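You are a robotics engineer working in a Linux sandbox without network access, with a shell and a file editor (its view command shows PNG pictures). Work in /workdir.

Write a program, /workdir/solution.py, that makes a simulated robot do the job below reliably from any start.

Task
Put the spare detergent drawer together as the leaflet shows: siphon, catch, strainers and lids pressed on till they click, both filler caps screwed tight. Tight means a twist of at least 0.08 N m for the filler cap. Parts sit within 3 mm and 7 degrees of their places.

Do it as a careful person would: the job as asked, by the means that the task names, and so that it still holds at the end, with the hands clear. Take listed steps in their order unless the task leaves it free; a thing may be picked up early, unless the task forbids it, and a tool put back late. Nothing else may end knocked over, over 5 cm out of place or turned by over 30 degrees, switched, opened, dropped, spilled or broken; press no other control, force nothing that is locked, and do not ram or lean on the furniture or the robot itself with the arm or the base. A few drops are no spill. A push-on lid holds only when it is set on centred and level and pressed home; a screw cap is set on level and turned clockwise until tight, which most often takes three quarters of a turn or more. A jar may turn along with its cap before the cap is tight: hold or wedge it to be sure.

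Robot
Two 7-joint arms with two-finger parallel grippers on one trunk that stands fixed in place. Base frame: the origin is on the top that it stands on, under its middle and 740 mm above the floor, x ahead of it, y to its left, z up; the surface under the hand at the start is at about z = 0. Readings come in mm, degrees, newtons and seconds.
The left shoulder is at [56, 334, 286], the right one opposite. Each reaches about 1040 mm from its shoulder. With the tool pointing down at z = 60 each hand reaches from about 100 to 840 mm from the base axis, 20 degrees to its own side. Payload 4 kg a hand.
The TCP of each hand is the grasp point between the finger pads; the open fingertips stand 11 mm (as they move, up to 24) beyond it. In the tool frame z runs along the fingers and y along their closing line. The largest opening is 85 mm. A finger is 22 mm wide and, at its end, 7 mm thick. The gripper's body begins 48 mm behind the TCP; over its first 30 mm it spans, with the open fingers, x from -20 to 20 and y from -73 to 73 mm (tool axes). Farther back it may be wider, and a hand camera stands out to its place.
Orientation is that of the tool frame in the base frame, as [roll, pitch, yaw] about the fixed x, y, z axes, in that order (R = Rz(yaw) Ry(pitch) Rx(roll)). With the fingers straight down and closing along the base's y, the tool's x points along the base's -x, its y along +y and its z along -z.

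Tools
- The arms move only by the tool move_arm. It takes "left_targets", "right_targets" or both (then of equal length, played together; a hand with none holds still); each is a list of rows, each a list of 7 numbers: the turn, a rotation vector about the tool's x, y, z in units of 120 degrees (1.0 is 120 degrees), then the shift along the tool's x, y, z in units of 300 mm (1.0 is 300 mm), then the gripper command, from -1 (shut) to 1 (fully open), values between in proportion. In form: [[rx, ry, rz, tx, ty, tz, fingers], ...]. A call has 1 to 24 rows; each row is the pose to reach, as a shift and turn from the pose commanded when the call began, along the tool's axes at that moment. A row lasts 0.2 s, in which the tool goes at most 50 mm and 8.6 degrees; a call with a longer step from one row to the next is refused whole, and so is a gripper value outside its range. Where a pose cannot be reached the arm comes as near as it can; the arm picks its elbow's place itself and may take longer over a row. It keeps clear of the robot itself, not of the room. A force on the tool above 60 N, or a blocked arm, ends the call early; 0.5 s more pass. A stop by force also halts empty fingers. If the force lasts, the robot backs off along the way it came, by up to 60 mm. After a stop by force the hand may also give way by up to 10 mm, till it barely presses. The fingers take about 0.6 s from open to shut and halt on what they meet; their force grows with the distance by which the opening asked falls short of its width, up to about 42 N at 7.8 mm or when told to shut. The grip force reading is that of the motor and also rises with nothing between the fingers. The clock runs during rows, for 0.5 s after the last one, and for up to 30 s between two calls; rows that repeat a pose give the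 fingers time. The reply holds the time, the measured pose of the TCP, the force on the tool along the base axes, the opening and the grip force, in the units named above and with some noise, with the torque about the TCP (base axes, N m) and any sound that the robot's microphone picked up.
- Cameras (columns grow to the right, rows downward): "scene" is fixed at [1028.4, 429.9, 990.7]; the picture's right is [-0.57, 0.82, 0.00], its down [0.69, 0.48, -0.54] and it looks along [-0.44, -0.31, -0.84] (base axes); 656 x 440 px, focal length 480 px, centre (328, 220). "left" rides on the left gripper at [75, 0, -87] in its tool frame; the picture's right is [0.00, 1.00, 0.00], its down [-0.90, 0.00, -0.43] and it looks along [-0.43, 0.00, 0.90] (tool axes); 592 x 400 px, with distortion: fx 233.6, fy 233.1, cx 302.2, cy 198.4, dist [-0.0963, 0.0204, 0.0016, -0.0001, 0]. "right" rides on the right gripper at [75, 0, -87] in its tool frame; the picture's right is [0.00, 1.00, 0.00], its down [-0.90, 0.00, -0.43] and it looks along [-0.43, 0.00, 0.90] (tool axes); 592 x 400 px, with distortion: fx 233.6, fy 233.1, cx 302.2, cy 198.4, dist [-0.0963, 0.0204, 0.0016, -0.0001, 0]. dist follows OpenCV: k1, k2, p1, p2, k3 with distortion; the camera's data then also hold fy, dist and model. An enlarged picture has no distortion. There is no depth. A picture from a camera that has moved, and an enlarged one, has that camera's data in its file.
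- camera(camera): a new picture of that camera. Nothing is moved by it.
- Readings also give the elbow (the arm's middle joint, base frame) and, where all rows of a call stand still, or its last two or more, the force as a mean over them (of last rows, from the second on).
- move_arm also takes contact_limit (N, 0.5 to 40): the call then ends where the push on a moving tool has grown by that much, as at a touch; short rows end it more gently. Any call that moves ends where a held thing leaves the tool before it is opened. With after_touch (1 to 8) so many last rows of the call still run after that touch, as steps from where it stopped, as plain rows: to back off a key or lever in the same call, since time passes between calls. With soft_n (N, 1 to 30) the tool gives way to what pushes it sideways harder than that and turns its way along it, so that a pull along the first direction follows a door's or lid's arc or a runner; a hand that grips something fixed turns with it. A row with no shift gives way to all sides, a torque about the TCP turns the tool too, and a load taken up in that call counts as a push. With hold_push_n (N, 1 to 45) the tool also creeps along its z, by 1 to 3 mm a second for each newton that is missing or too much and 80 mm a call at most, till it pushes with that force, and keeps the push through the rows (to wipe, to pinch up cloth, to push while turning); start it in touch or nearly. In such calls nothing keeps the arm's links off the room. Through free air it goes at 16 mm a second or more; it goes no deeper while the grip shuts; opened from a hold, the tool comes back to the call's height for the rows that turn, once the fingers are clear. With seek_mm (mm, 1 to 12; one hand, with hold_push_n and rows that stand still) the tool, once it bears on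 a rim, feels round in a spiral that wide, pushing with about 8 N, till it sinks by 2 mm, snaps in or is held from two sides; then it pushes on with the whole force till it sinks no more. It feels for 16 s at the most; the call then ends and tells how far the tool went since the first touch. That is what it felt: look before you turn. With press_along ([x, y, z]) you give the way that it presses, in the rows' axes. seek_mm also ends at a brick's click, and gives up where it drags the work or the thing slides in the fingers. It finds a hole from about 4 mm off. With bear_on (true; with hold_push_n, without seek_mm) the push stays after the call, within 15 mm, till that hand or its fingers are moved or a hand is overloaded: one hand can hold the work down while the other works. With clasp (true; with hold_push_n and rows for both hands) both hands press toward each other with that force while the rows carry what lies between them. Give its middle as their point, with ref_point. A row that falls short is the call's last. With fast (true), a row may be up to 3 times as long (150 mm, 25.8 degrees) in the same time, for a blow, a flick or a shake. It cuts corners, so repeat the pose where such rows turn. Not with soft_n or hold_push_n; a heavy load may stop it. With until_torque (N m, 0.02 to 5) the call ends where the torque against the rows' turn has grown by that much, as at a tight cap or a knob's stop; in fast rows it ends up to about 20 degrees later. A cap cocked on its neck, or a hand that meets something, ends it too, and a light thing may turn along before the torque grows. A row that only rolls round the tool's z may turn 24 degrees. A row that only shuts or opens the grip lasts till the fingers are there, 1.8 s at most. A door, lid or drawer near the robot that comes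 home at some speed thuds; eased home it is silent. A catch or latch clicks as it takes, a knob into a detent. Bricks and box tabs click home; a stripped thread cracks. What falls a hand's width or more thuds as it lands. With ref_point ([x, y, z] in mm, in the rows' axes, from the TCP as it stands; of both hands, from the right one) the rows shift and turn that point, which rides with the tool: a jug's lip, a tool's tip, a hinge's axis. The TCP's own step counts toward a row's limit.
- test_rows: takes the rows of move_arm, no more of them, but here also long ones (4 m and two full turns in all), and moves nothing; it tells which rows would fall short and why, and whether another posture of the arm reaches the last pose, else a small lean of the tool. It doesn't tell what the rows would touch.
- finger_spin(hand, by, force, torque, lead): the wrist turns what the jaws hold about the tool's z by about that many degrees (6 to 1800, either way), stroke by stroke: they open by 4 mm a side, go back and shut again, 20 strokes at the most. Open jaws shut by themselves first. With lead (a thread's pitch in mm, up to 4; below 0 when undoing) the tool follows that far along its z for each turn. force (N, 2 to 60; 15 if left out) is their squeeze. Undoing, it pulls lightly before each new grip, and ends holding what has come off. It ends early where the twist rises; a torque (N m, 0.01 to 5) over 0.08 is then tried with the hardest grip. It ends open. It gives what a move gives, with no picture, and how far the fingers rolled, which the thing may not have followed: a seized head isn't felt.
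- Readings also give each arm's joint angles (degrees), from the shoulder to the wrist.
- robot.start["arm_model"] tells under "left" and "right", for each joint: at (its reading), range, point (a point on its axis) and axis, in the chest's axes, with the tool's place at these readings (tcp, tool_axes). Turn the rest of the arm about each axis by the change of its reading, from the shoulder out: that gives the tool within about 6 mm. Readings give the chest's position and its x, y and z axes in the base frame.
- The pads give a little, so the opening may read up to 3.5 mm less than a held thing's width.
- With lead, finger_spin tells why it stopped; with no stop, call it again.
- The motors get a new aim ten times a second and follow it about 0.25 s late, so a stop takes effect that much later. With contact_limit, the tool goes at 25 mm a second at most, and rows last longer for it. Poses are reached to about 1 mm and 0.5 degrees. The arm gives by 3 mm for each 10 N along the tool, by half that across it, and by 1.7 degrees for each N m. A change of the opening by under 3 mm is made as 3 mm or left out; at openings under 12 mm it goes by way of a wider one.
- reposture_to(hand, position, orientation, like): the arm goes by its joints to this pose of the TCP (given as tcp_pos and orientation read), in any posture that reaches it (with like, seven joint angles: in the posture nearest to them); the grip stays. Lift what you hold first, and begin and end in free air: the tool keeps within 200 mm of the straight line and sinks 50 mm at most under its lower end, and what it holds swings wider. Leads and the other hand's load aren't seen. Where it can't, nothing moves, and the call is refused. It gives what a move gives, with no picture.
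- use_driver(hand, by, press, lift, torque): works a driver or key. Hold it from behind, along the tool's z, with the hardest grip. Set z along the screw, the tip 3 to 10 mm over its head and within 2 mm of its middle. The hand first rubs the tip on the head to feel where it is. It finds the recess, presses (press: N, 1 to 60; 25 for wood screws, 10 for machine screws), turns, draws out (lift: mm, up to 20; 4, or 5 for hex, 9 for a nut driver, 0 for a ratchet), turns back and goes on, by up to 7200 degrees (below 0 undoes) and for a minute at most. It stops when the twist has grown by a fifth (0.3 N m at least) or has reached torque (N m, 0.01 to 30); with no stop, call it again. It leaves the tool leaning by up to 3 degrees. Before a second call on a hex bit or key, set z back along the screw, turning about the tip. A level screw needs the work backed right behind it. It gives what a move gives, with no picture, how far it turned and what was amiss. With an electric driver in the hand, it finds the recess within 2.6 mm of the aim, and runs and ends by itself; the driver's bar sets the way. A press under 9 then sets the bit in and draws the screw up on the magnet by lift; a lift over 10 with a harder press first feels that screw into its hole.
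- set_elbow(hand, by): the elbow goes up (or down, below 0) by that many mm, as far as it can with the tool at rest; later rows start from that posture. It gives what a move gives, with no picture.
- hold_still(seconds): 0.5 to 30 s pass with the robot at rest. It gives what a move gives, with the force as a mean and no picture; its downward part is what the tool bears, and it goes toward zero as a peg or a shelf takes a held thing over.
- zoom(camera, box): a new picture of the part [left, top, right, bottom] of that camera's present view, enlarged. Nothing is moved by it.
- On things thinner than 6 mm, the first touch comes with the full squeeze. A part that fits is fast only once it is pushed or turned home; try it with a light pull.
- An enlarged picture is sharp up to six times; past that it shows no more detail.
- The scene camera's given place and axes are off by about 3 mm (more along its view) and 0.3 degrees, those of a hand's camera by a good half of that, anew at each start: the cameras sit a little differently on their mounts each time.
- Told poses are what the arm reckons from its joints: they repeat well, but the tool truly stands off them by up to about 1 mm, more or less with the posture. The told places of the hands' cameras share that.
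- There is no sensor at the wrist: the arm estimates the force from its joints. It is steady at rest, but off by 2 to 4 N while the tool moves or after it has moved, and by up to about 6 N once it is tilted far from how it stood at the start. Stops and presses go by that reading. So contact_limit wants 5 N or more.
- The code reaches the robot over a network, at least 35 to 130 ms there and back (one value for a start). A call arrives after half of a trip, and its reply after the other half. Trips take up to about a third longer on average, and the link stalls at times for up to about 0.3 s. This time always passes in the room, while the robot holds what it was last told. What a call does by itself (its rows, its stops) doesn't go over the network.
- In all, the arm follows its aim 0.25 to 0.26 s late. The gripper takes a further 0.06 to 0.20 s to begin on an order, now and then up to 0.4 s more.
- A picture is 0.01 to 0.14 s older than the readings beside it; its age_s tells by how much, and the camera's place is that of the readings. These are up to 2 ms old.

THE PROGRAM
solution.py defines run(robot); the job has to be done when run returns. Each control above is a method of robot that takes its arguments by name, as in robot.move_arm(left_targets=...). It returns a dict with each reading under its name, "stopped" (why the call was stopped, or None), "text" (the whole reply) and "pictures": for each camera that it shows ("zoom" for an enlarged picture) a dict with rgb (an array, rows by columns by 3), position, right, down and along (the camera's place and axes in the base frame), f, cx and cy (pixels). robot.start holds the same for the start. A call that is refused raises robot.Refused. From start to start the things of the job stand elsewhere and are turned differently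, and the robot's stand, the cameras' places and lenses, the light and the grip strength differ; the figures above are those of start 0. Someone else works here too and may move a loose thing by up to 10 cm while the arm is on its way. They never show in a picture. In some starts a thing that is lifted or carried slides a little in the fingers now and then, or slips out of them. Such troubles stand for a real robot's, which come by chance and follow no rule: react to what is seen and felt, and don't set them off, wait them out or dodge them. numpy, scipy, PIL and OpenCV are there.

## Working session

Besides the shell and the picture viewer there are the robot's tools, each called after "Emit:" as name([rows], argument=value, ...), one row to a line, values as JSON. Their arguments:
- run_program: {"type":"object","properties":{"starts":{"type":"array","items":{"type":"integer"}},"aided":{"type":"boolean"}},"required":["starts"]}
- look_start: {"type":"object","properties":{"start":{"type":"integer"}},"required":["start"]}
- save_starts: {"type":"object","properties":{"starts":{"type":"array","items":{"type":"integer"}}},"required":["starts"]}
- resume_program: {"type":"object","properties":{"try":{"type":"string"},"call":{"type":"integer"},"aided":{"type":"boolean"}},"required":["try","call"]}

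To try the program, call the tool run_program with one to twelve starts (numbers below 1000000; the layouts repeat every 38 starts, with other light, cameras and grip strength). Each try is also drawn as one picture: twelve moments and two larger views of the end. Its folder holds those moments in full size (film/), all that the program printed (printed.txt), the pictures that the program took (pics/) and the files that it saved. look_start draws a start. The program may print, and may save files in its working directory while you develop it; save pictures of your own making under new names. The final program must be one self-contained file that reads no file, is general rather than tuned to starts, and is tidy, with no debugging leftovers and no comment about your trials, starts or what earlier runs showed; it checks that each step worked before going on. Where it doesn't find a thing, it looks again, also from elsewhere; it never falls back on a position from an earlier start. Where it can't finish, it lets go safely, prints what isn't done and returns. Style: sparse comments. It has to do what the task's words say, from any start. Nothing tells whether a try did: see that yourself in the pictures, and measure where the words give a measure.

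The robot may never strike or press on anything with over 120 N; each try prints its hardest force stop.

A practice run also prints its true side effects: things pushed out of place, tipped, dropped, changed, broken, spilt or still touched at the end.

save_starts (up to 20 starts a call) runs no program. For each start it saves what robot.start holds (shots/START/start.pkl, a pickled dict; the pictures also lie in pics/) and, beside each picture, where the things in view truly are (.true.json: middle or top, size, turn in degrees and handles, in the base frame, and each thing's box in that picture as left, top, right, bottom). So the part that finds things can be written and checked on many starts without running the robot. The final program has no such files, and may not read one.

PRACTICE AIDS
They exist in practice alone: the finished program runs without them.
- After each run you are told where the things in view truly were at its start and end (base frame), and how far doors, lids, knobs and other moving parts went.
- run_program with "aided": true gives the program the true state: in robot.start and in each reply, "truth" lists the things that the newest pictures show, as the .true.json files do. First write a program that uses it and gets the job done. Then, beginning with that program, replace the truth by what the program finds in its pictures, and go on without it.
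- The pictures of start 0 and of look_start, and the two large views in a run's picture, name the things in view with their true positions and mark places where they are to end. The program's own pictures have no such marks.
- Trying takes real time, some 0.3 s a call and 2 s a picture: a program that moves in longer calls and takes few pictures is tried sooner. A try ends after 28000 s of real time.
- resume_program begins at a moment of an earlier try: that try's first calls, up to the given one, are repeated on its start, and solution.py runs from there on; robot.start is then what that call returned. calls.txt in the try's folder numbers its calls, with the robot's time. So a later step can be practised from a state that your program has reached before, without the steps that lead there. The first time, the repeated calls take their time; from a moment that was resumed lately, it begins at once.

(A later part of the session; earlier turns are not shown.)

```bash
cd /workdir && cat src/f_plan.py
```

```text
# ---------------------------------------------------------------- free space and routes

TRAVEL = 98.0  # height that clears every part
SWIVELS = np.array([-50.0, -30, -15, 0, 15, 30, 50])


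def lowest(boxes):
    return -boxes.beyond(-Z[None])[:, 0]


class Room:
    """What is known to stand in the way."""

    def __init__(self, hands, leaflet, things):
        self.hands, self.leaflet, self.things = hands, leaflet, things
        self.clutter = []
        lean = turn(Y, -13.8)
        mast = [block((-118, 68), 58, (78, 102)), block((-230, -50), 160, (720, 920)),
                Solid(block(38, 38, (0, 680)).points @ lean.T + (-12, 0, 95), axes=lean)]
        self.fixtures = Boxes(*zip(*(solid.box for solid in mast))) + balls([(0, 0, z) for z in (10, 35, 60)], 53)
        for hand in hands:
            column = [np.r_[hand.arm.shoulder[:2], z] for z in range(10, 240, 30)]
            self.fixtures += balls(column + [hand.arm.shoulder], [50] * len(column) + [70])
        self.floor_plan = np.empty((0, 2))
        for hand in hands:
            self.widen(hand.arm.shoulder[None], 110)
            self.widen(hand.body(hand.q).poses[0, :, :3, 3], 75)

    def widen(self, points, radius):
        """Walls lie outside the convex outline of all that stands in the room."""
        discs = (points[:, None, :2] + circle(2 * radius, 0, sides=12)[:, :2]).reshape(-1, 2)
        hull = ConvexHull(np.r_[self.floor_plan, discs])
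        self.floor_plan = hull.points[hull.vertices]
        self.outward, self.extent = np.c_[hull.equations[:, :2], np.zeros(len(hull.equations))], -hull.equations[:, 2]

    def wall_gap(self, boxes, bold=True):
        """The gap to that outline; if bold, it lies farther out on the side from which the leaflet is read."""
        leeway = 130 * (1 - self.outward @ self.leaflet.T[:3, 1]) if bold and self.leaflet.known else 0
        return (self.extent + leeway - boxes.beyond(self.outward)).min(1)

    def tall(self):
        return self.fixtures + self.leaflet.shape.boxes.at(self.leaflet.T, 6) if self.leaflet.known else self.fixtures

    def obstacles(self, without=None):
        standing = [t for t in self.things if t.known and t is not without and t.base not in self.hands]
        return sum([t.shape.boxes.at(t.T) for t in standing] + self.clutter, self.tall())

    def gap(self, hand, q, fixed):
        body = hand.body(q)
        return np.minimum.reduce([body.gap(fixed), self.wall_gap(body) + 15, lowest(body) - 70])

    def other_arm(self, hand, margin):
        body = hand.other.body(hand.other.q)
        return Boxes(body.poses[0], body.half, body.margin + margin)

    def postures(self, hand, tools, ends=None):
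        """Cost and joint angles of the best posture for each tool pose, from which its end can be reached."""
        arm, count = hand.arm, len(tools)
        swivel = np.tile(SWIVELS, count)
        cost, q = 0.012 * np.abs(swivel), None
        for T in (tools,) if ends is None else (ends, tools):
            last, q = q, arm.postures(np.repeat(T, len(SWIVELS), 0), swivel)
            room = np.minimum(arm.room(q), np.minimum(q[:, 3], np.abs(q[:, 5])) - 6)
            cost += np.where(room < 4, np.inf, 0.004 * np.maximum(22 - room, 0) ** 2)
            cost[np.abs(q - (q if last is None else last))[:, 3:].max(1) > 60] = np.inf
            live = np.flatnonzero(np.isfinite(cost))
            if len(live):
                links = arm.links(q[live])[0]
                gap = np.minimum.reduce([links.gap(self.tall()), self.wall_gap(links), lowest(links) - 80])
                cost[live] += np.where(gap < 0, np.inf, 0.03 * (20 - gap))
                cost[live] -= 0.03 * np.minimum(self.wall_gap(links, False), 0)
        cost += 0.004 * np.abs(q - hand.q).max(1)
        best = cost.reshape(count, -1).argmin(1) + len(SWIVELS) * np.arange(count)
        return cost[best], q[best]

    def route(self, hand, goal):
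        """Postures to pass through on the way to the goal, or None: a lazy search over via points."""
        arm, fixed = hand.arm, self.obstacles() + self.other_arm(hand, 15)
        ends = np.array([hand.q, goal])
        end_gaps, end_tools = self.gap(hand, ends, fixed), arm.forward(ends)[2]
        random = np.random.default_rng(0)
        raised = [arm.follow(ends, shifted(end_tools, height * Z), 6)[0] for height in (60, 150, 280)]
        between = ends[0] + random.uniform(size=(150, 1)) * (ends[1] - ends[0])
        between += random.normal(size=(150, 7)) * (20, 15, 15, 20, 20, 20, 15) - (0, 10, 0, 15, 0, 0, 0)
        vias = np.vstack(raised + [ends * (1, 0, 1, 0.8, 1, 1, 1), between])
        nodes = np.r_[ends, vias[(arm.room(vias) > 5) & (self.gap(hand, vias, fixed) > 14)][:45]]
        lengths = np.abs(nodes[:, None] - nodes).max(-1) + 20
        checked = set()

        def is_clear(a, b):
            path = nodes[a] + np.linspace(0, 1, int(lengths[a, b] / 1.5))[:, None] * (nodes[b] - nodes[a])
            away = np.linalg.norm(arm.forward(path)[2][:, None, :3, 3] - end_tools[:, :3, 3], axis=-1)
            return (self.gap(hand, path, fixed) > np.minimum(14, (end_gaps - 2 + 0.15 * away).min(1))).all()

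        while len(checked) < 200:
            before, chain = dijkstra(lengths, indices=0, return_predecessors=True)[1], [1]
            if before[1] < 0:
                break
            while chain[0]:
                chain.insert(0, before[chain[0]])
            for a, b in zip(chain, chain[1:]):
                if (a, b) not in checked:
                    checked.add((a, b))
                    if not is_clear(a, b):
                        lengths[a, b] = lengths[b, a] = 0
                        break
            else:
                return nodes[chain[1:]]
        return None

    def refuges(self, hand, avoid):
        """High postures of a hand that keep well away from some boxes, the nearest first."""
        random = np.random.default_rng(0)
        q = hand.q + random.normal(size=(900, 7)) * (45, 0, 0, 0, 0, 0, 0)
        q += random.uniform(size=(900, 7)) * (np.array([0, 0, 0, 25, 0, 70, 0]) - q) * (0, 1, 1, 1, 1, 1, 0)
        body = hand.body(q)
        good = (hand.arm.room(q) > 10) & (self.gap(hand, q, self.tall()) > 15) & (lowest(body) > 200)
        cost = np.abs(q - hand.q).max(1) - 0.4 * body.gap(avoid, 150.0)
        good &= body.gap(avoid, 60.0) > 50
        return q[good][np.argsort(cost[good])]


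# ---------------------------------------------------------------- choosing grasps

class Offers:
    """For each grasp of a thing at a pose: what it costs a hand, over all symmetric turns of the thing."""

    def __init__(self, room, hand, thing, T, grasps, tilt_cost=0.025, most_tilt=61):
        turns = T @ thing.kind.symmetries
        tools = turns[:, None] @ grasps.poses
        tilt = np.degrees(np.arccos(np.clip(-tools[..., 2, 2], -1, 1)))
        cost, rise = np.where(tilt < most_tilt, tilt_cost * tilt, np.inf), np.zeros(tilt.shape)
        obstacles = room.obstacles(thing)
        foot = lowest(thing.shape.boxes.at(turns)).max()
        for width in np.unique(grasps.widths):
            live = np.nonzero(np.isfinite(cost) & (grasps.widths == width))
            if len(live[0]):
                gripper = gripper_boxes(width).at(tools[live])
                low = lowest(gripper)
                gap = np.minimum(gripper.gap(obstacles), room.wall_gap(gripper))
                cost[live] += np.where((gap < 0) | (low < 0.2), np.inf, 1.5 * np.exp(-np.abs(gap) / 2.5))
                rise[live] = TRAVEL - np.minimum(low, foot)
        live, self.q = np.nonzero(np.isfinite(cost)), np.zeros(cost.shape + (7,))
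        if len(live[0]):
            extra, self.q[live] = room.postures(hand, shifted(tools[live], rise[live][:, None] * Z), tools[live])
            cost[live] += extra
        best = cost.argmin(0), np.arange(len(grasps.poses))
        self.hand, self.grasps, self.cost = hand, grasps, cost[best]
        self.turn, self.rise, self.q = thing.kind.symmetries[best[0]], rise[best], self.q[best]


class Leg:
    """The next stretch of a part's way: which hand and grasp, and where it goes from there."""

    def __init__(self, cost, take, index, give=None, target=None, meeting=None):
        self.cost, self.take, self.index, self.give = cost, take, index, give
        self.target, self.meeting = target, meeting


class Planner:
    """Finds a way to a part's seat: straight, by way of the other hand, or by way of the table."""

    HANDOVER, RELAY = 7.0, 12.0

    def __init__(self, room, part):
        self.room, self.part = room, part
        self.seats = {hand: self.at_seat(hand, part.kind.grasps) for hand in room.hands}

    def at_seat(self, hand, grasps):
        return Offers(self.room, hand, self.part, self.part.home, grasps, 0.08, 5 if self.part.joint == 'screw' else 50)

    def at_rest(self, T):
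        offers = [Offers(self.room, hand, self.part, T, self.part.kind.grasps) for hand in self.room.hands]
        for offer in offers:
            offer.cost = offer.cost + offer.grasps.costs
        return offers

    def in_hand(self, hand):
        """The grasp that a hand truly has, as an offer."""
        grasps = Grasps([(inverse(self.part.local), int(round(hand.opening)), 0.0)])
        return [types.SimpleNamespace(hand=hand, grasps=grasps, cost=np.zeros(1))]

    def next_leg(self):
        part = self.part
        takes = self.in_hand(part.base) if part.base in self.room.hands else self.at_rest(part.T)
        if not any(np.isfinite(take.cost).any() for take in takes):
            raise Trouble(f'neither hand can take the {part.name} where it lies')
        best = self.onward(takes, True)
        least = min(take.cost.min() for take in takes)
        if best is None or best.cost > least + self.RELAY + 8:
            best = min(filter(None, [best, *self.relays(takes)]), key=lambda leg: leg.cost, default=None)
        if best is None:
            raise Trouble(f'there is no way to bring the {part.name} to its place')
        return best

    def onward(self, takes, with_meeting):
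        """The best leg that goes straight to the seat or into the other hand."""
        legs = []
        for take in takes:
            own = take.grasps is not self.part.kind.grasps
            give = self.at_seat(take.hand, take.grasps) if own else self.seats[take.hand]
            cost = take.cost + give.cost + 0.5 * take.grasps.costs
            legs.append(Leg(cost.min(), take, cost.argmin(), give))
        best = min(legs, key=lambda leg: leg.cost)
        pairs = sorted((pair for take in takes for pair in self.pairs(take)), key=lambda pair: pair[0])
        for cost, take, index, grasp, width in pairs[:10]:
            if cost >= best.cost:
                break
            meeting = self.meeting(take, index, grasp, width) if with_meeting else True
            if meeting:
                return Leg(cost, take, index, meeting=meeting)
        return best if np.isfinite(best.cost) else None

    def pairs(self, take):
        """Grasps for the two hands that leave each other room."""
        seat, turns = self.seats[take.hand.other], self.part.kind.symmetries
        turns = turns[::max(1, len(turns) // 4)]
        second = seat.cost + 1.5 * seat.grasps.costs
        for j in np.argsort(second)[:8]:
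            for i in np.argsort(take.cost)[:24]:
                if np.isfinite(take.cost[i] + second[j]):
                    grasps, width = turns @ seat.grasps.poses[j], seat.grasps.widths[j]
                    fixed = gripper_boxes(take.grasps.widths[i]).at(take.grasps.poses[i])
                    gap = gripper_boxes(width).at(grasps).gap(fixed)
                    for k in np.flatnonzero(gap > 1.5):
                        cost = self.HANDOVER + take.cost[i] + second[j] + 3 * np.exp(-gap[k] / 4)
                        yield cost, take, i, grasps[k], width

    def meeting(self, take, index, grasp, width):
        """Postures in which the second hand can come to its grasp on the part that the first one holds."""
        room, first, second = self.room, take.hand, take.hand.other
        own = take.grasps.poses[index]
        turns = Rotation.random(2500, random_state=0).as_matrix()
        turns = turns[((turns @ own[:3, 2])[:, 2] < -0.1) & ((turns @ grasp[:3, 2])[:, 2] < -0.1)]
        if not len(turns):
            return None
        held = np.tile(np.eye(4), (len(turns), 1, 1))
        held[:, :3, :3] = turns
        held[:, :3, 3] = np.random.default_rng(0).uniform((170, -180, 150), (460, 180, 300), (len(turns), 3))
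        giving, taking = held @ own, held @ grasp
        cost_a, qa = room.postures(first, giving, giving @ pose(p=-70 * Z))
        cost_b, qb = room.postures(second, taking @ pose(p=-70 * Z), taking)
        cost, obstacles = cost_a + cost_b + 0.01 * held[:, 2, 3], room.obstacles(self.part)
        for k in np.argsort(cost)[:60]:
            a = gripper_boxes(take.grasps.widths[index]).at(giving[k]) + self.part.shape.boxes.at(held[k])
            b = gripper_boxes(width).at(taking[k])
            links_a, links_b = first.arm.links(qa[k])[0], second.arm.links(qb[k])[0]
            apart = min(links_b.gap(Boxes(links_a.poses[0], links_a.half, links_a.margin) + a), links_a.gap(b))
            if np.isfinite(cost[k]) and min(apart, (a + b).gap(obstacles), lowest(a + b) - 85, room.wall_gap(a + b)) > 15:
                return types.SimpleNamespace(giving=giving[k], first=qa[k], second=qb[k], grasp=grasp, width=width)
        return None

    def relays(self, takes):
        """Legs that set the part down on a free spot from which it is easier to go on."""
        room, part = self.room, self.part
        footprint = Delaunay(np.array([h.arm.shoulder[:2] for h in room.hands]
                                      + [t.first_seen[:2] for t in room.things if hasattr(t, 'first_seen')]))
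        spots = np.array(list(itertools.product(range(120, 640, 20), range(-440, 441, 20), [0])), float)
        spots = spots[footprint.find_simplex(spots[:, :2]) >= 0]
        space = balls(spots[:, None] + 20 * Z, 0).gap(room.obstacles(part), 150.0) - part.shape.reach
        far = np.max([np.linalg.norm(spots - hand.arm.shoulder * (1, 1, 0), axis=1) for hand in room.hands], 0)
        worth = np.where(space > -0.5 * part.shape.reach, np.minimum(space, 70) - 0.4 * np.maximum(far - 480, 0), -np.inf)
        lying = min(part.kind.rests, key=lambda rest: np.abs(rest[2, :3] @ part.kind.symmetries[:, :3, :3]
                                                             - part.T[2, :3]).sum(1).min())
        for _ in range(3):
            spot = spots[worth.argmax()]
            worth[np.linalg.norm(spots - spot, axis=1) < 110] = -np.inf
            for rest in (lying, *(r for r in part.kind.rests if r[2, 2] > 0.99 and r is not lying)):
                for yaw in range(0, 360 // part.kind.turns if rest[2, 2] > 0.99 else 360, 60):
                    T = pose(turn(Z, yaw), spot) @ rest
                    if part.shape.boxes.at(T).gap(room.obstacles(part))[0] > 12:
                        yield self.relay(takes, T)

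    def relay(self, takes, T):
        legs = []
        for take in takes:
            give = Offers(self.room, take.hand, self.part, T, take.grasps)
            cost = take.cost + give.cost + self.RELAY
            legs.append(Leg(cost.min(), take, cost.argmin(), give, T))
        leg = min(legs, key=lambda leg: leg.cost)
        rest = self.onward(self.at_rest(T), False) if np.isfinite(leg.cost) else None
        if rest:
            leg.cost += rest.cost
            return leg
        return None
```

```bash
cd /workdir && cat src/h_job.py && for f in dev/truth.py dev/spy.py dev/e3.py dev/lib.py dev/setup.py dev/build.py; do echo "#### $f"; cat $f; done
```

```text
# ---------------------------------------------------------------- the job

def levelled(T):
    return pose(turn(Z, np.degrees(np.arctan2(T[1, 0], T[0, 0]))), np.r_[T[:2, 3], 0])


def offset_between(shape, A, B):
    """How far (mm, degrees) a shape is moved between two poses."""
    return np.linalg.norm(apply(A, shape.middle) - apply(B, shape.middle)), angle_between(A, B)


class Job:
    def __init__(self, robot):
        self.robot = robot
        self.hands = left, right = Hand(robot, 'left'), Hand(robot, 'right')
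        left.other, right.other = right, left
        self.leaflet, self.tray, self.parts = the_things()
        self.things = [self.tray] + self.parts
        self.room = Room(self.hands, self.leaflet, self.things)

    # ---- moving

    def rise(self, hand, height=TRAVEL):
        lift = height - lowest(hand.boxes().at(hand.T))[0]
        if lift > 2:
            hand.move(shifted(hand.aim, lift * Z))

    def travel(self, hand, T, q, then=None):
        """Go through free air to a tool pose; the other arm makes way for it and for the pose that follows."""
        q = hand.arm.follow(q, T, 6)[0]
        if np.abs(q - hand.q).max() < 6 and hand.is_at(T, 25):
            return hand.move(T)
        body = hand.body(q if then is None else np.r_[q, hand.arm.follow(q, then, 6)[0]])
        meeting = hand.other.load is not None
        way = self.room.route(hand, q[0]) if meeting or body.gap(self.room.other_arm(hand, 25)).min() > 15 else None
        if way is None and not meeting:
            body = hand.body(np.linspace(hand.q, q[0], 4)[1:] if then is None
                             else np.r_[np.linspace(hand.q, q[0], 4)[1:], hand.arm.follow(q, then, 6)[0]])
            self.make_way(hand.other, body.flat())
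            way = self.room.route(hand, q[0])
        if way is None:
            raise Trouble(f'the {hand.name} hand has no free way')
        for posture in way:
            hand.swing(posture)

    def make_way(self, hand, avoid):
        for refuge in self.room.refuges(hand, avoid)[:5]:
            way = self.room.route(hand, refuge)
            if way is not None:
                for posture in way:
                    hand.swing(posture)
                return

    # ---- measuring

    def around(self, thing, margin):
        return apply(thing.T, thing.shape.middle + CORNERS * ((thing.shape.high - thing.shape.low) / 2 + margin))

    def measure(self, thing, views, prior, start=None, **options):
        """Fit a thing's shape to some views, the other known things being in the way."""
        start = thing.T if start is None else start
        others = [(t.shape, t.T) for t in self.things + [self.leaflet] if t.known and t is not thing]
        found = fit(thing.shape, start, views, prior, thing.kind.tint, others, **options)
        if thing.kind.turns > 2:
            middle = apply(found.T, thing.shape.middle)
            R = aligned(start[:3, 2], found.T[:3, 2]) @ start[:3, :3]
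            found.T = pose(R, middle - R @ thing.shape.middle)
        return found

    def calibrate(self, hand):
        """Find how the camera sits on its mount from where it sees the open finger pads."""
        pads = pad_shape(85)
        views = [hand.look(apply(hand.T, solid.points * (1.3, 1, 1) + 3 * s * Y))
                 for solid, s in zip(pads.solids, (1, -1))]
        links = Shape([block(30, (44 * s, 63 * s), (-50, -28)) for s in (1, -1)], step=20)
        for view in views:
            view.blockers = [(links, hand.T)]
        found = fit(pads, hand.T, views, spread(1.5, 0.1))
        if found.score > 0.6:
            hand.mount = inverse(views[0].told) @ hand.T @ inverse(found.T) @ views[0].T
        return found.score > 0.6

    def check_load(self, hand):
        """See how the held part sits in the fingers."""
        part = hand.load
        views = [hand.look(self.around(part, 8))]
        tight = self.measure(part, views, spread((1.2, 0.4, 1.0), (0.7, 2, 0.7), hand.T[:3, :3]))
        loose = tight if tight.score > 0.8 else self.measure(part, views, spread((4, 1, 4), (3, 10, 3), hand.T[:3, :3]))
        best = loose if loose.score > tight.score + 0.04 else tight
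        if best.score < 0.4:
            raise Trouble(f'the {part.name} does not sit in the fingers as it should')
        part.put(best.T, hand)

    def check_tray(self, hand, near):
        views = [hand.look(near + CORNERS * (size, size, 10)) for size in (100, 40)]
        for shift, swing in ((1.5, 0.7), (8, 5)):
            found = self.measure(self.tray, views, spread((shift, shift, 0.7), (0.15, 0.15, swing)), levelled(self.tray.T))
            if found.score > 0.55:
                return self.tray.put(found.T)
        raise Trouble('the tray is not where it was')

    # ---- handling

    def close_on(self, hand, part, width):
        hand.grip(0)
        if not width - 4 < hand.opening < width + 2.5:
            raise Trouble(f'the fingers closed to {hand.opening:.0f} mm on the {part.name}')
        part.put(part.T, hand)
        hand.load = part

    def let_go(self, hand, base=None):
        part, hand.load = hand.load, None
        if part.base is hand:
            part.put(part.T, base)
        hand.grip(hand.opening + 2 * PLAY)

    def take(self, part, leg):
        take, i = leg.take, leg.index
        hand, grasp, width = take.hand, take.turn[i] @ take.grasps.poses[i], take.grasps.widths[i]
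        planned = part.T
        self.travel(hand, shifted(planned @ grasp, take.rise[i] * Z), take.q[i], planned @ grasp)
        hand.grip(width + 2 * PLAY)
        found = self.measure(part, [hand.look(self.around(part, 15))], spread((4, 4, 0.5), (0.3, 0.3, 4)))
        if found.score < 0.5:
            raise Trouble(f'the {part.name} is not where it was')
        part.put(found.T)
        tool = part.T @ grasp
        hand.move(shifted(tool, take.rise[i] * Z))
        hand.move(shifted(tool, 30 * Z))
        hand.move(tool, contact_limit=12)
        self.close_on(hand, part, width)
        self.rise(hand)
        self.check_load(hand)

    def hand_over(self, part, meeting):
        first, second = part.base, part.base.other
        back = pose(p=-70 * Z)
        self.travel(first, meeting.giving, meeting.first)
        self.check_load(first)
        self.travel(second, part.T @ meeting.grasp @ back, meeting.second)
        second.grip(meeting.width + 2 * PLAY)
        for distance in (70, 28):
            if distance < 70:
                second.move(part.T @ meeting.grasp @ pose(p=-distance * Z))
            found = self.measure(part, [second.look(self.around(part, 8))], spread(1.2, 0.7))
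            if found.score < 0.4:
                raise Trouble(f'the {second.name} hand does not see the {part.name}')
            part.put(found.T, first)
        second.move(part.T @ meeting.grasp, contact_limit=10)
        self.close_on(second, part, meeting.width)
        self.let_go(first)
        first.move(first.aim @ back)
        self.check_load(second)

    def set_down(self, part, leg):
        hand, give = part.base, leg.give
        tool = leg.target @ give.turn[0] @ inverse(part.local)
        self.travel(hand, shifted(tool, give.rise[0] * Z), give.q[0], tool)
        self.check_load(hand)
        tool = leg.target @ give.turn[0] @ inverse(part.local)
        hand.move(shifted(tool, 12 * Z))
        hand.feel(shifted(tool, -0.5 * Z), contact_limit=6)
        self.let_go(hand)
        part.put(leg.target)
        self.rise(hand)

    def insert(self, part, give):
        hand = part.base

        def tool(height):
            return shifted(part.home @ give.turn[0], height * Z) @ inverse(part.local)

        self.travel(hand, tool(give.rise[0]), give.q[0], tool(0))
        low = max(part.entry, part.parent.shape.high[2] - part.seat[2, 3]) + 8
        for height in (give.rise[0], low):
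            if height == low:
                hand.move(tool(height))
            self.check_load(hand)
            self.check_tray(hand, part.home[:3, 3] + part.entry * Z)
        hand.move(tool(low - 2))
        reply = hand.feel(tool(-1), contact_limit=8)
        self.report(hand, part, 'down', reply)
        if part.joint == 'click':
            for force in (20, 45):
                reply = hand.feel(hand.aim, stay=7, hold_push_n=force, press_along=(-hand.T[2, :3]).tolist())
                self.report(hand, part, f'press {force}', reply)
        if part.joint == 'screw':
            reply = hand.call('finger_spin', hand=hand.name, by=720, torque=0.15, lead=3)
            self.report(hand, part, 'spin', reply)
            hand.set_fingers(hand.opening)
        self.let_go(hand, part.parent)
        self.rise(hand, 130)
        self.check_tray(hand, part.home[:3, 3] + part.entry * Z)
        found = self.measure(part, [hand.look(self.around(part, 10))], spread((0.7, 0.7, 2), 1))
        part.put(found.T, part.parent)
        part.fast = True

    def bring(self, part):
        while not part.fast:
            leg = Planner(self.room, part).next_leg()
            if part.base not in self.hands:
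                self.take(part, leg)
            elif leg.meeting:
                self.hand_over(part, leg.meeting)
            elif leg.target is not None:
                self.set_down(part, leg)
            else:
                self.insert(part, leg.give)
#### dev/truth.py
NAMES={'detergent drawer tray':'tray','powder flap':'flap','drawer front':'front','detergent tank':'detergent tank','softener tank':'softener tank','siphon cap':'siphon','release catch':'catch','strainer':'strainer','detergent tank lid':'detergent lid','filler cap':'cap','softener tank lid':'softener lid','leaflet':'leaflet'}
def true_pose(t,kind):
    R=turn(Z,t['yaw'])@turn(X,t['tilt'])
    n=NAMES[t['name']]
    if n in('siphon','strainer') and t['tilt']==90: R=turn(Z,t['yaw']+90)@turn(X,90)
    mid=kind.shape.middle.copy()
    return pose(R,np.array(t['centre'])-R@mid)
def from_truth(TT,leaflet,tray,parts):
    key={'detergent drawer tray':'tray','detergent tank lid':'detergent lid','softener tank lid':'softener lid'}
    for t in TT:
        if t['name'] not in NAMES: continue
        n=key.get(t['name'],t['name'])
        for p in [leaflet,tray]+parts:
            if p.name.startswith(n) and not p.known: p.put(true_pose(t,p.kind)); p.first_seen=p.middle; break
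#### dev/spy.py
import time,pickle,os,traceback
np.set_printoptions(precision=1,suppress=True,linewidth=170)
_LOG=open('log.txt','w'); _N=[0]; _T=[0.]; _TRUTH={}
def log(*a): print(f'{_T[0]:6.1f}',*a,file=_LOG,flush=True)
def _draw(view,items,others=()):
    im=(255*(np.clip(view.rgb,0,255)/255)**.7).astype(np.uint8)[:,:,::-1].copy()
    for shape,T in items:
        at,al,out,ln,rim=shape.edges_from(apply(inverse(T),view.eye)); at=apply(T,at)
        if not len(at): continue
        s=view.sees(at,others); px=view.project(at[s])[0]
        for (u,v),r in zip(px,rim[s]): cv2.circle(im,(int(u*16),int(v*16)),12,(0,0,255) if r else (0,255,255),-1,cv2.LINE_AA,4)
    return im
_fit=fit
def fit(shape,start,views,prior,tint=None,others=(),*a,**k):
    F=_fit(shape,start,views,prior,tint,others,*a,**k)
    import sys
    fr=sys._getframe(1); th=fr.f_locals.get('thing'); who=(fr.f_back if fr.f_code.co_name=='measure' else fr).f_code.co_name
    if who in _QUIET: return F
    _N[0]+=1; d=apply(F.T,shape.middle)-apply(start,shape.middle)
    log(f' fit{_N[0]} {who} {th.name[:14] if th else ""} s={F.score:.2f} seen={F.seen:.0f} d={d} r={Rotation.from_matrix(F.T[:3,:3]@start[:3,:3].T).as_rotvec(degrees=True)}')
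    cv2.imwrite(f'fit{_N[0]:03d}.jpg',np.hstack([_draw(v,[(shape,F.T)],others)[:399] for v in views[:2]]))
    return F
_QUIET=('identify','<listcomp>','<genexpr>')
_call=Hand.call
def call(self,tool,aim=None,**k):
    r=_call(self,tool,aim,**k); _T[0]=r['time']
    extra={a:b for a,b in r.items() if a not in _KEYS and not a.startswith(('left_','right_'))}
    if r['stopped'] or extra: log(' ',self.name,tool,'stopped:',r['stopped'],extra)
    for t in r.get('truth',[]): _TRUTH[t['name']]=t
    return r
_KEYS={'stopped','text','time','chest position','chest axes','pictures','truth'}
Hand.call=call
def report(self,hand,part,what,reply):
    log(' ',what,'off',(inverse(part.home)@part.T)[:3,3],'F',hand.force,'M',reply[hand.name+'_moment'],'open',hand.opening)
Job.report=report
def _wrap(name):
    f=getattr(Job,name)
    def g(self,*a,**k):
        log(name,*[x.name for x in a if hasattr(x,'name')],*[f'cost {x.cost:.0f} {x.take.hand.name}' for x in a if isinstance(x,Leg)]); return f(self,*a,**k)
    setattr(Job,name,g)
for _n in('take','hand_over','set_down','insert','make_way','shift_tray','press','screw','search','recover'):
    if hasattr(Job,_n): _wrap(_n)
#### dev/e3.py
def run(robot):
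    job=Job(robot); TT=robot.start['truth']
    from_truth(TT,job.leaflet,job.tray,job.parts); room=job.room
    room.widen(np.array([p.middle for p in job.parts if p.known]),130); room.widen(apply(job.leaflet.T,job.leaflet.shape.corners),1)
    for b in TT:
        if b['name'] in('catch block','dish brush'): room.clutter.append(Shape([block(*b['size'])]).boxes.at(pose(turn(Z,b['yaw']),b['centre'])))
    for h in job.hands:
        v=h.look(); h.balance=100/np.median(v.rgb[:150].reshape(-1,3),0); job.calibrate(h); log(h.balance*100,h.mount[:3,3])
    try:
        for p in job.parts: job.bring(p)
    except Exception: print(traceback.format_exc()[-600:])
    print(time.process_time())
#### dev/lib.py
import glob,json,pickle,sys,time,os
os.chdir('/workdir'); sys.path.insert(0,'/workdir')
SRC=''.join(open(f).read() for f in sorted(glob.glob('src/*.py')))
open('/tmp/all.py','w').write(SRC); exec(compile(SRC,'/tmp/all.py','exec'))
exec(open('dev/truth.py').read())
from ortho import load
from mont import mont
from lay import things as truth_of
np.set_printoptions(precision=2,suppress=True,linewidth=170)
def draw(view,items,sc=1,gam=.7,others=()):
    im=(255*(np.clip(view.rgb,0,255)/255)**gam).astype(np.uint8)[:,:,::-1].copy()
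    im=cv2.resize(im,None,fx=sc,fy=sc,interpolation=cv2.INTER_CUBIC)
    for shape,T in items:
        at,al,out,ln,rim=shape.edges_from(apply(inverse(T),view.eye)); at=apply(T,at)
        if not len(at): continue
        s=view.sees(at,others); px=(view.project(at[s])[0]+.5)*sc-.5
        for (u,v),r in zip(px,rim[s]): cv2.circle(im,(int(u*16),int(v*16)),12,(0,0,255) if r else (0,255,255),-1,cv2.LINE_AA,4)
    return im
#### dev/setup.py
exec(open('dev/lib.py').read())
class R: pass
def setup(i):
    r=R(); r.start=pickle.load(open(f'shots/{i}/start.pkl','rb'))
    H=[Hand(r,'left'),Hand(r,'right')]; H[0].other,H[1].other=H[1],H[0]
    leaflet,tray,parts=the_things(); from_truth(truth_of(i),leaflet,tray,parts)
    room=Room(H,leaflet,[tray]+parts)
    room.widen(np.array([p.middle for p in parts if p.known]),130); room.widen(apply(leaflet.T,leaflet.shape.corners),1)
    for b in truth_of(i):
        if b['name'] in('catch block','dish brush'): room.clutter.append(Shape([block(*b['size'])]).boxes.at(pose(turn(Z,b['yaw']),b['centre'])))
    return H,room,leaflet,tray,parts
#### dev/build.py
import glob,sys
src=''.join(open(f).read() for f in sorted(glob.glob('/workdir/src/*.py')))
for f in sys.argv[1:]: src+='\n'+open(f).read()
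open('/workdir/solution.py','w').write(src); compile(src,'s','exec')
```

```bash
cd /workdir; cat runs/011_start22/log.txt; ls runs/011_start22
```

```text
   0.0  fit1 calibrate  s=0.85 seen=167 d=[-0.2  0.1  0.2] r=[-0.1 -0.   0.1]
   0.0 [82.  78.7 76.3] [-0.   0.1  0.3]
   0.0  fit2 calibrate  s=0.89 seen=168 d=[ 0.5 -0.5 -1.3] r=[-0.  0. -0.]
   0.0 [113.6 111.1 111.1] [ 0.5  0.1 -1.3]
   0.0 take powder flap cost 3 left
  10.9   left move_arm stopped: None {"left joints allow a turn about the tool's z of": [90.0, -350.0]}
  10.9  fit3 take powder flap s=0.77 seen=223 d=[-1.3 -1.8  0.1] r=[ 0.1 -0.   0.1]
  11.9   left move_arm stopped: None {"left joints allow a turn about the tool's z of": [90.0, -350.0]}
  13.0   left move_arm stopped: None {"left joints allow a turn about the tool's z of": [90.0, -360.0]}
  14.8   left move_arm stopped: None {"left joints allow a turn about the tool's z of": [90.0, -360.0]}
  16.0   left move_arm stopped: None {"left joints allow a turn about the tool's z of": [90.0, -360.0]}
  17.4   left move_arm stopped: None {"left joints allow a turn about the tool's z of": [90.0, -350.0]}
  17.4  fit4 check_load powder flap s=0.73 seen=190 d=[ 1.1  0.6 -0.3] r=[ 1.1 -0.3  0. ]
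  17.4  fit5 check_load powder flap s=0.67 seen=206 d=[ 0.9  1.  -0.7] r=[ 0.5 -0.7  0.6]
calls.txt
film
film.png
fit001.jpg
fit002.jpg
fit003.jpg
fit004.jpg
fit005.jpg
log.txt
pics
printed.txt
solution.py
```

```bash
cd /workdir && python3 - <<'E'
import re
s=open('src/e_hand.py').read()
s=s.replace("""        angles, position, self.q, self.opening, self.force = (
            np.array(reply[f'{self.name}_{key}'], float)
            for key in ('orientation', 'tcp_pos', 'joint angles', 'opening', 'force'))
""","""        angles, position, self.q, self.force = (
            np.array(reply[f'{self.name}_{key}'], float) for key in ('orientation', 'tcp_pos', 'joint angles', 'force'))
        self.opening = float(reply[f'{self.name}_opening'])
""")
open('src/e_hand.py','w').write(s)
s=open('dev/spy.py').read()
s=s.replace("('left_','right_')","('left','right')")
open('dev/spy.py','w').write(s)
E
python3 dev/build.py dev/truth.py dev/spy.py dev/e3.py; python3 mont.py v/a.png 2 1 runs/011_start22/fit003.jpg runs/011_start22/fit004.jpg; ls start0/pics; ls v | head -40
```

```text
000_left.json
000_left.png
000_right.json
000_right.png
000_scene.json
000_scene.png
a.png
b.png
```

View /workdir/v/a.png

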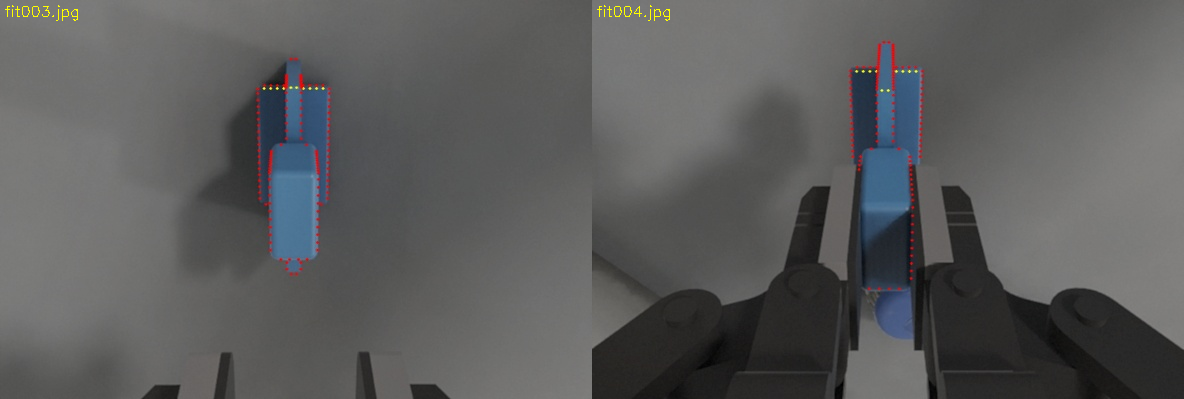

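Emit:
run_program(starts=[22], aided=true)

```text
start 22: the program ran to its end; ended at 93 s after 72 calls; force stops 0; side effects: none; picture: runs/012_start22/film.png
truly, at the start (base frame, mm): detergent drawer tray middle [325.0, 0.0, 23.0], turned -90.0 degrees; powder flap middle [567.0, 311.0, 32.0], turned -133.0 degrees; drawer front middle [430.0, -283.0, 37.0], turned 69.0 degrees; detergent tank middle [340.0, 144.0, 30.0], turned -93.0 degrees; softener tank middle [370.0, -137.0, 30.0], turned 100.0 degrees; siphon cap middle [240.0, -363.0, 11.0], turned 154.0 degrees; release catch middle [266.0, 350.0, 9.0], turned 96.0 degrees; strainer middle [481.0, 51.0, 9.0], turned 169.0 degrees; detergent tank lid middle [252.0, 229.0, 11.0], turned 92.0 degrees; filler cap middle [407.0, 264.0, 8.0], turned 31.0 degrees; strainer middle [495.0, -122.0, 9.0], turned -53.0 degrees; softener tank lid middle [202.0, -255.0, 11.0], turned -75.0 degrees; filler cap middle [226.0, -451.0, 8.0], turned -166.0 degrees; catch block middle [428.0, 330.0, 9.0], turned -90.0 degrees; leaflet middle [636.0, -38.0, 133.0], turned -91.0 degrees; dish brush middle [648.0, 530.0, 20.0], turned -82.0 degrees
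truly, at the end (base frame, mm): detergent drawer tray middle [324.0, -1.0, 23.0], turned -91.0 degrees; powder flap middle [323.0, 8.0, 49.0], turned -91.0 degrees; drawer front middle [430.0, -283.0, 37.0], turned 69.0 degrees; detergent tank middle [340.0, 144.0, 30.0], turned -93.0 degrees; softener tank middle [370.0, -137.0, 30.0], turned 100.0 degrees; siphon cap middle [240.0, -363.0, 11.0], turned 154.0 degrees; release catch middle [421.0, -2.0, 45.0], turned -90.0 degrees; strainer middle [481.0, 51.0, 9.0], turned 169.0 degrees; detergent tank lid middle [252.0, 229.0, 11.0], turned 92.0 degrees; filler cap middle [407.0, 264.0, 8.0], turned 31.0 degrees; strainer middle [495.0, -122.0, 9.0], turned -53.0 degrees; softener tank lid middle [202.0, -255.0, 11.0], turned -75.0 degrees; filler cap middle [226.0, -451.0, 8.0], turned -166.0 degrees; leaflet middle [636.0, -38.0, 133.0], turned -91.0 degrees; catch block middle [428.0, 330.0, 9.0], turned -90.0 degrees
                        ~^^^^^^^^^^^^^
  File "solution.py", line 1352, in insert
    self.rise(hand, 130)
    ~~~~~~~~~^^^^^^^^^^^
  File "solution.py", line 1186, in rise
    hand.move(shifted(hand.aim, lift * Z))
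    ~~~~~~~~~^^^^^^^^^^^^^^^^^^^^^^^^^^^^^
  File "solution.py", line 814, in move
    self.expect(self.feel(T, step, **options), T)
    ~~~~~~~~~~~^^^^^^^^^^^^^^^^^^^^^^^^^^^^^^^^^^
  File "solution.py", line 818, in expect
    raise Trouble(f'the {self.name} hand did not arrive: {reply["stopped"] or "out of reach"}')
<run_path>.Trouble: the left hand did not arrive: out of reach

7.5576733
```

```bash
cd /workdir && cat runs/012_start22/log.txt; grep -n "" runs/012_start22/calls.txt | cut -c1-200 | sed -n '20,80p'
```

```text
   0.0  fit1 calibrate  s=0.85 seen=168 d=[-0.1  0.   0.1] r=[-0.1 -0.   0.1]
   0.0 [82.  78.7 76.3] [0.  0.  0.1]
   0.0  fit2 calibrate  s=0.89 seen=168 d=[ 0.4 -0.5 -1.3] r=[-0.  0. -0.]
   0.0 [113.6 111.1 111.1] [ 0.5  0.1 -1.3]
   0.0 take powder flap cost 3 left
  11.2  fit3 take powder flap s=0.77 seen=222 d=[-1.3 -1.6  0.1] r=[ 0.1 -0.1  0.1]
  17.6  fit4 check_load powder flap s=0.74 seen=187 d=[ 0.6  0.8 -0. ] r=[ 0.5 -0.2 -0.1]
  17.6  fit5 check_load powder flap s=0.76 seen=188 d=[ 1.   1.3 -0.9] r=[-0.1  0.3 -0.1]
  17.6 insert powder flap
  17.6 make_way right
  25.5  fit6 check_load powder flap s=0.69 seen=188 d=[ 0.   0.4 -0.5] r=[-0.3  0.2 -0.1]
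  25.5  fit7 check_load powder flap s=0.71 seen=192 d=[-0.   1.4 -1.8] r=[-1.5  0.1 -0.1]
  25.5  fit8 check_tray tray s=0.70 seen=1368 d=[-1.6 -0.7 -0.4] r=[0. 0. 0.]
  27.4  fit9 check_load powder flap s=0.72 seen=188 d=[-0.   0.2 -0.3] r=[-0.1  0.   0. ]
  27.4  fit10 check_load powder flap s=0.72 seen=191 d=[-0.1  0.9 -1.3] r=[-1.  -0.   0.1]
  27.4  fit11 check_tray tray s=0.70 seen=1216 d=[-0.  -0.1 -0.3] r=[ 0.  0. -0.]
  30.2   left move_arm stopped: stopped in row 1 (left hand): the force on the tool changed by as much as was asked; the commanded pose now lies on the row's line, as far along as the tool got {'stopped in row 1 (left hand)': "the force on the tool changed by as much as was asked; the commanded pose now lies on the row's line, as far along as the tool got"}
  30.2   down off [ 0.1  0.6 41.4] F [ 0.4 -1.2  1.1] M [0.31, 0.15, 0.06] open 12.0
  32.3  fit12 check_tray tray s=0.69 seen=1364 d=[-0.1  0.  -0.3] r=[0. 0. 0.]
  32.3  fit13 insert powder flap s=0.26 seen=233 d=[-0.  0. -1.] r=[ 0.3  0.1 -0.7]
  32.3 take release catch cost 16 right
  32.3 make_way left
  43.5  fit14 take release catch s=0.80 seen=121 d=[-0.4 -0.5  0. ] r=[ 0.  -0.   0.1]
  49.7  fit15 check_load release catch s=0.63 seen=67 d=[ 1.   0.4 -0. ] r=[-0.4  3.6 -0.2]
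  49.7  fit16 check_load release catch s=0.60 seen=81 d=[-1.5 -0.4  2.9] r=[-0.4  6.8  0.2]
  49.7 hand_over release catch
  58.8  fit17 check_load release catch s=0.60 seen=65 d=[ 0. -0. -0.] r=[0.  0.2 0.1]
  58.8  fit18 check_load release catch s=0.62 seen=82 d=[-9.6 -1.9 -1. ] r=[-3.9  9.7  8.1]
  66.0  fit19 hand_over release catch s=0.87 seen=68 d=[-0.   1.   0.4] r=[-0.1  0.7  0.3]
  67.2  fit20 hand_over release catch s=0.85 seen=67 d=[-0.  -0.1 -0.2] r=[-0.3  0.5  0.5]
  72.4  fit21 check_load release catch s=0.68 seen=68 d=[ 0.8  1.9 -0.1] r=[-0.7  1.2 -0.2]
  72.4  fit22 check_load release catch s=0.76 seen=63 d=[ 0.7  2.2 -0.3] r=[-1.3  1.9  0.6]
  72.4 insert release catch
  72.4 make_way right
  81.2  fit23 check_load release catch s=0.81 seen=63 d=[ 0.  -0.3  0.5] r=[-0.2 -0.1 -0.1]
  81.2  fit24 check_tray tray s=0.71 seen=944 d=[ 0.3 -0.1 -0.2] r=[-0.  0. -0.]
  82.8  fit25 check_load release catch s=0.85 seen=63 d=[-0.   0.  -0.1] r=[-0.2  0.1 -0. ]
  82.8  fit26 check_tray tray s=0.67 seen=831 d=[-0.1 -0.1  0.1] r=[0. 0. 0.]
  86.0   left move_arm stopped: stopped in row 1 (left hand): the force on the tool changed by as much as was asked; the commanded pose now lies on the row's line, as far along as the tool got {'stopped in row 1 (left hand)': "the force on the tool changed by as much as was asked; the commanded pose now lies on the row's line, as far along as the tool got"}
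  86.0   down off [-0.2  0.2  0.9] F [-0.1 -0.5  1.6] M [0.24, 0.11, 0.19] open 18.1
  88.2   press 20 off [0.3 0.6 0.3] F [-2.9  2.4 17.8] M [0.23, 0.25, 0.19] open 18.1
  90.4   left move_arm stopped: None {'heard': 'snap'}
  90.4   press 45 off [ 0.6  0.8 -1. ] F [-9.   8.7 44.4] M [0.3, 0.54, 0.21] open 18.1
20:20 25.9 s zoom
21:21 26.0 s zoom
22:22 27.4 s move_arm
23:23 27.5 s zoom
24:24 27.8 s zoom
25:25 27.9 s zoom
26:26 28.9 s move_arm
27:27 30.2 s move_arm
28:28 31.3 s move_arm
29:29 32.3 s move_arm
30:30 32.4 s zoom
31:31 32.5 s zoom
32:32 32.8 s zoom
33:33 37.6 s reposture_to
34:34 42.1 s reposture_to
35:35 43.5 s move_arm
36:36 43.6 s zoom
37:37 44.5 s move_arm
38:38 45.5 s move_arm
39:39 47.4 s move_arm
40:40 48.4 s move_arm
41:41 49.7 s move_arm
42:42 49.8 s zoom
43:43 52.5 s reposture_to
44:44 58.8 s reposture_to
45:45 58.9 s zoom
46:46 63.3 s reposture_to
47:47 65.0 s reposture_to
48:48 66.0 s move_arm
49:49 66.1 s zoom
50:50 67.2 s move_arm
51:51 67.4 s zoom
52:52 69.1 s move_arm
53:53 70.4 s move_arm
54:54 71.4 s move_arm
55:55 72.4 s move_arm
56:56 72.5 s zoom
57:57 75.8 s reposture_to
58:58 77.6 s reposture_to
59:59 81.2 s reposture_to
60:60 81.3 s zoom
61:61 81.5 s zoom
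62:62 81.6 s zoom
63:63 82.8 s move_arm
64:64 82.9 s zoom
65:65 83.0 s zoom
66:66 83.2 s zoom
67:67 84.1 s move_arm
68:68 86.0 s move_arm
69:69 88.2 s move_arm
70:70 90.4 s move_arm
71:71 91.9 s move_arm
72:72 93.2 s move_arm
```

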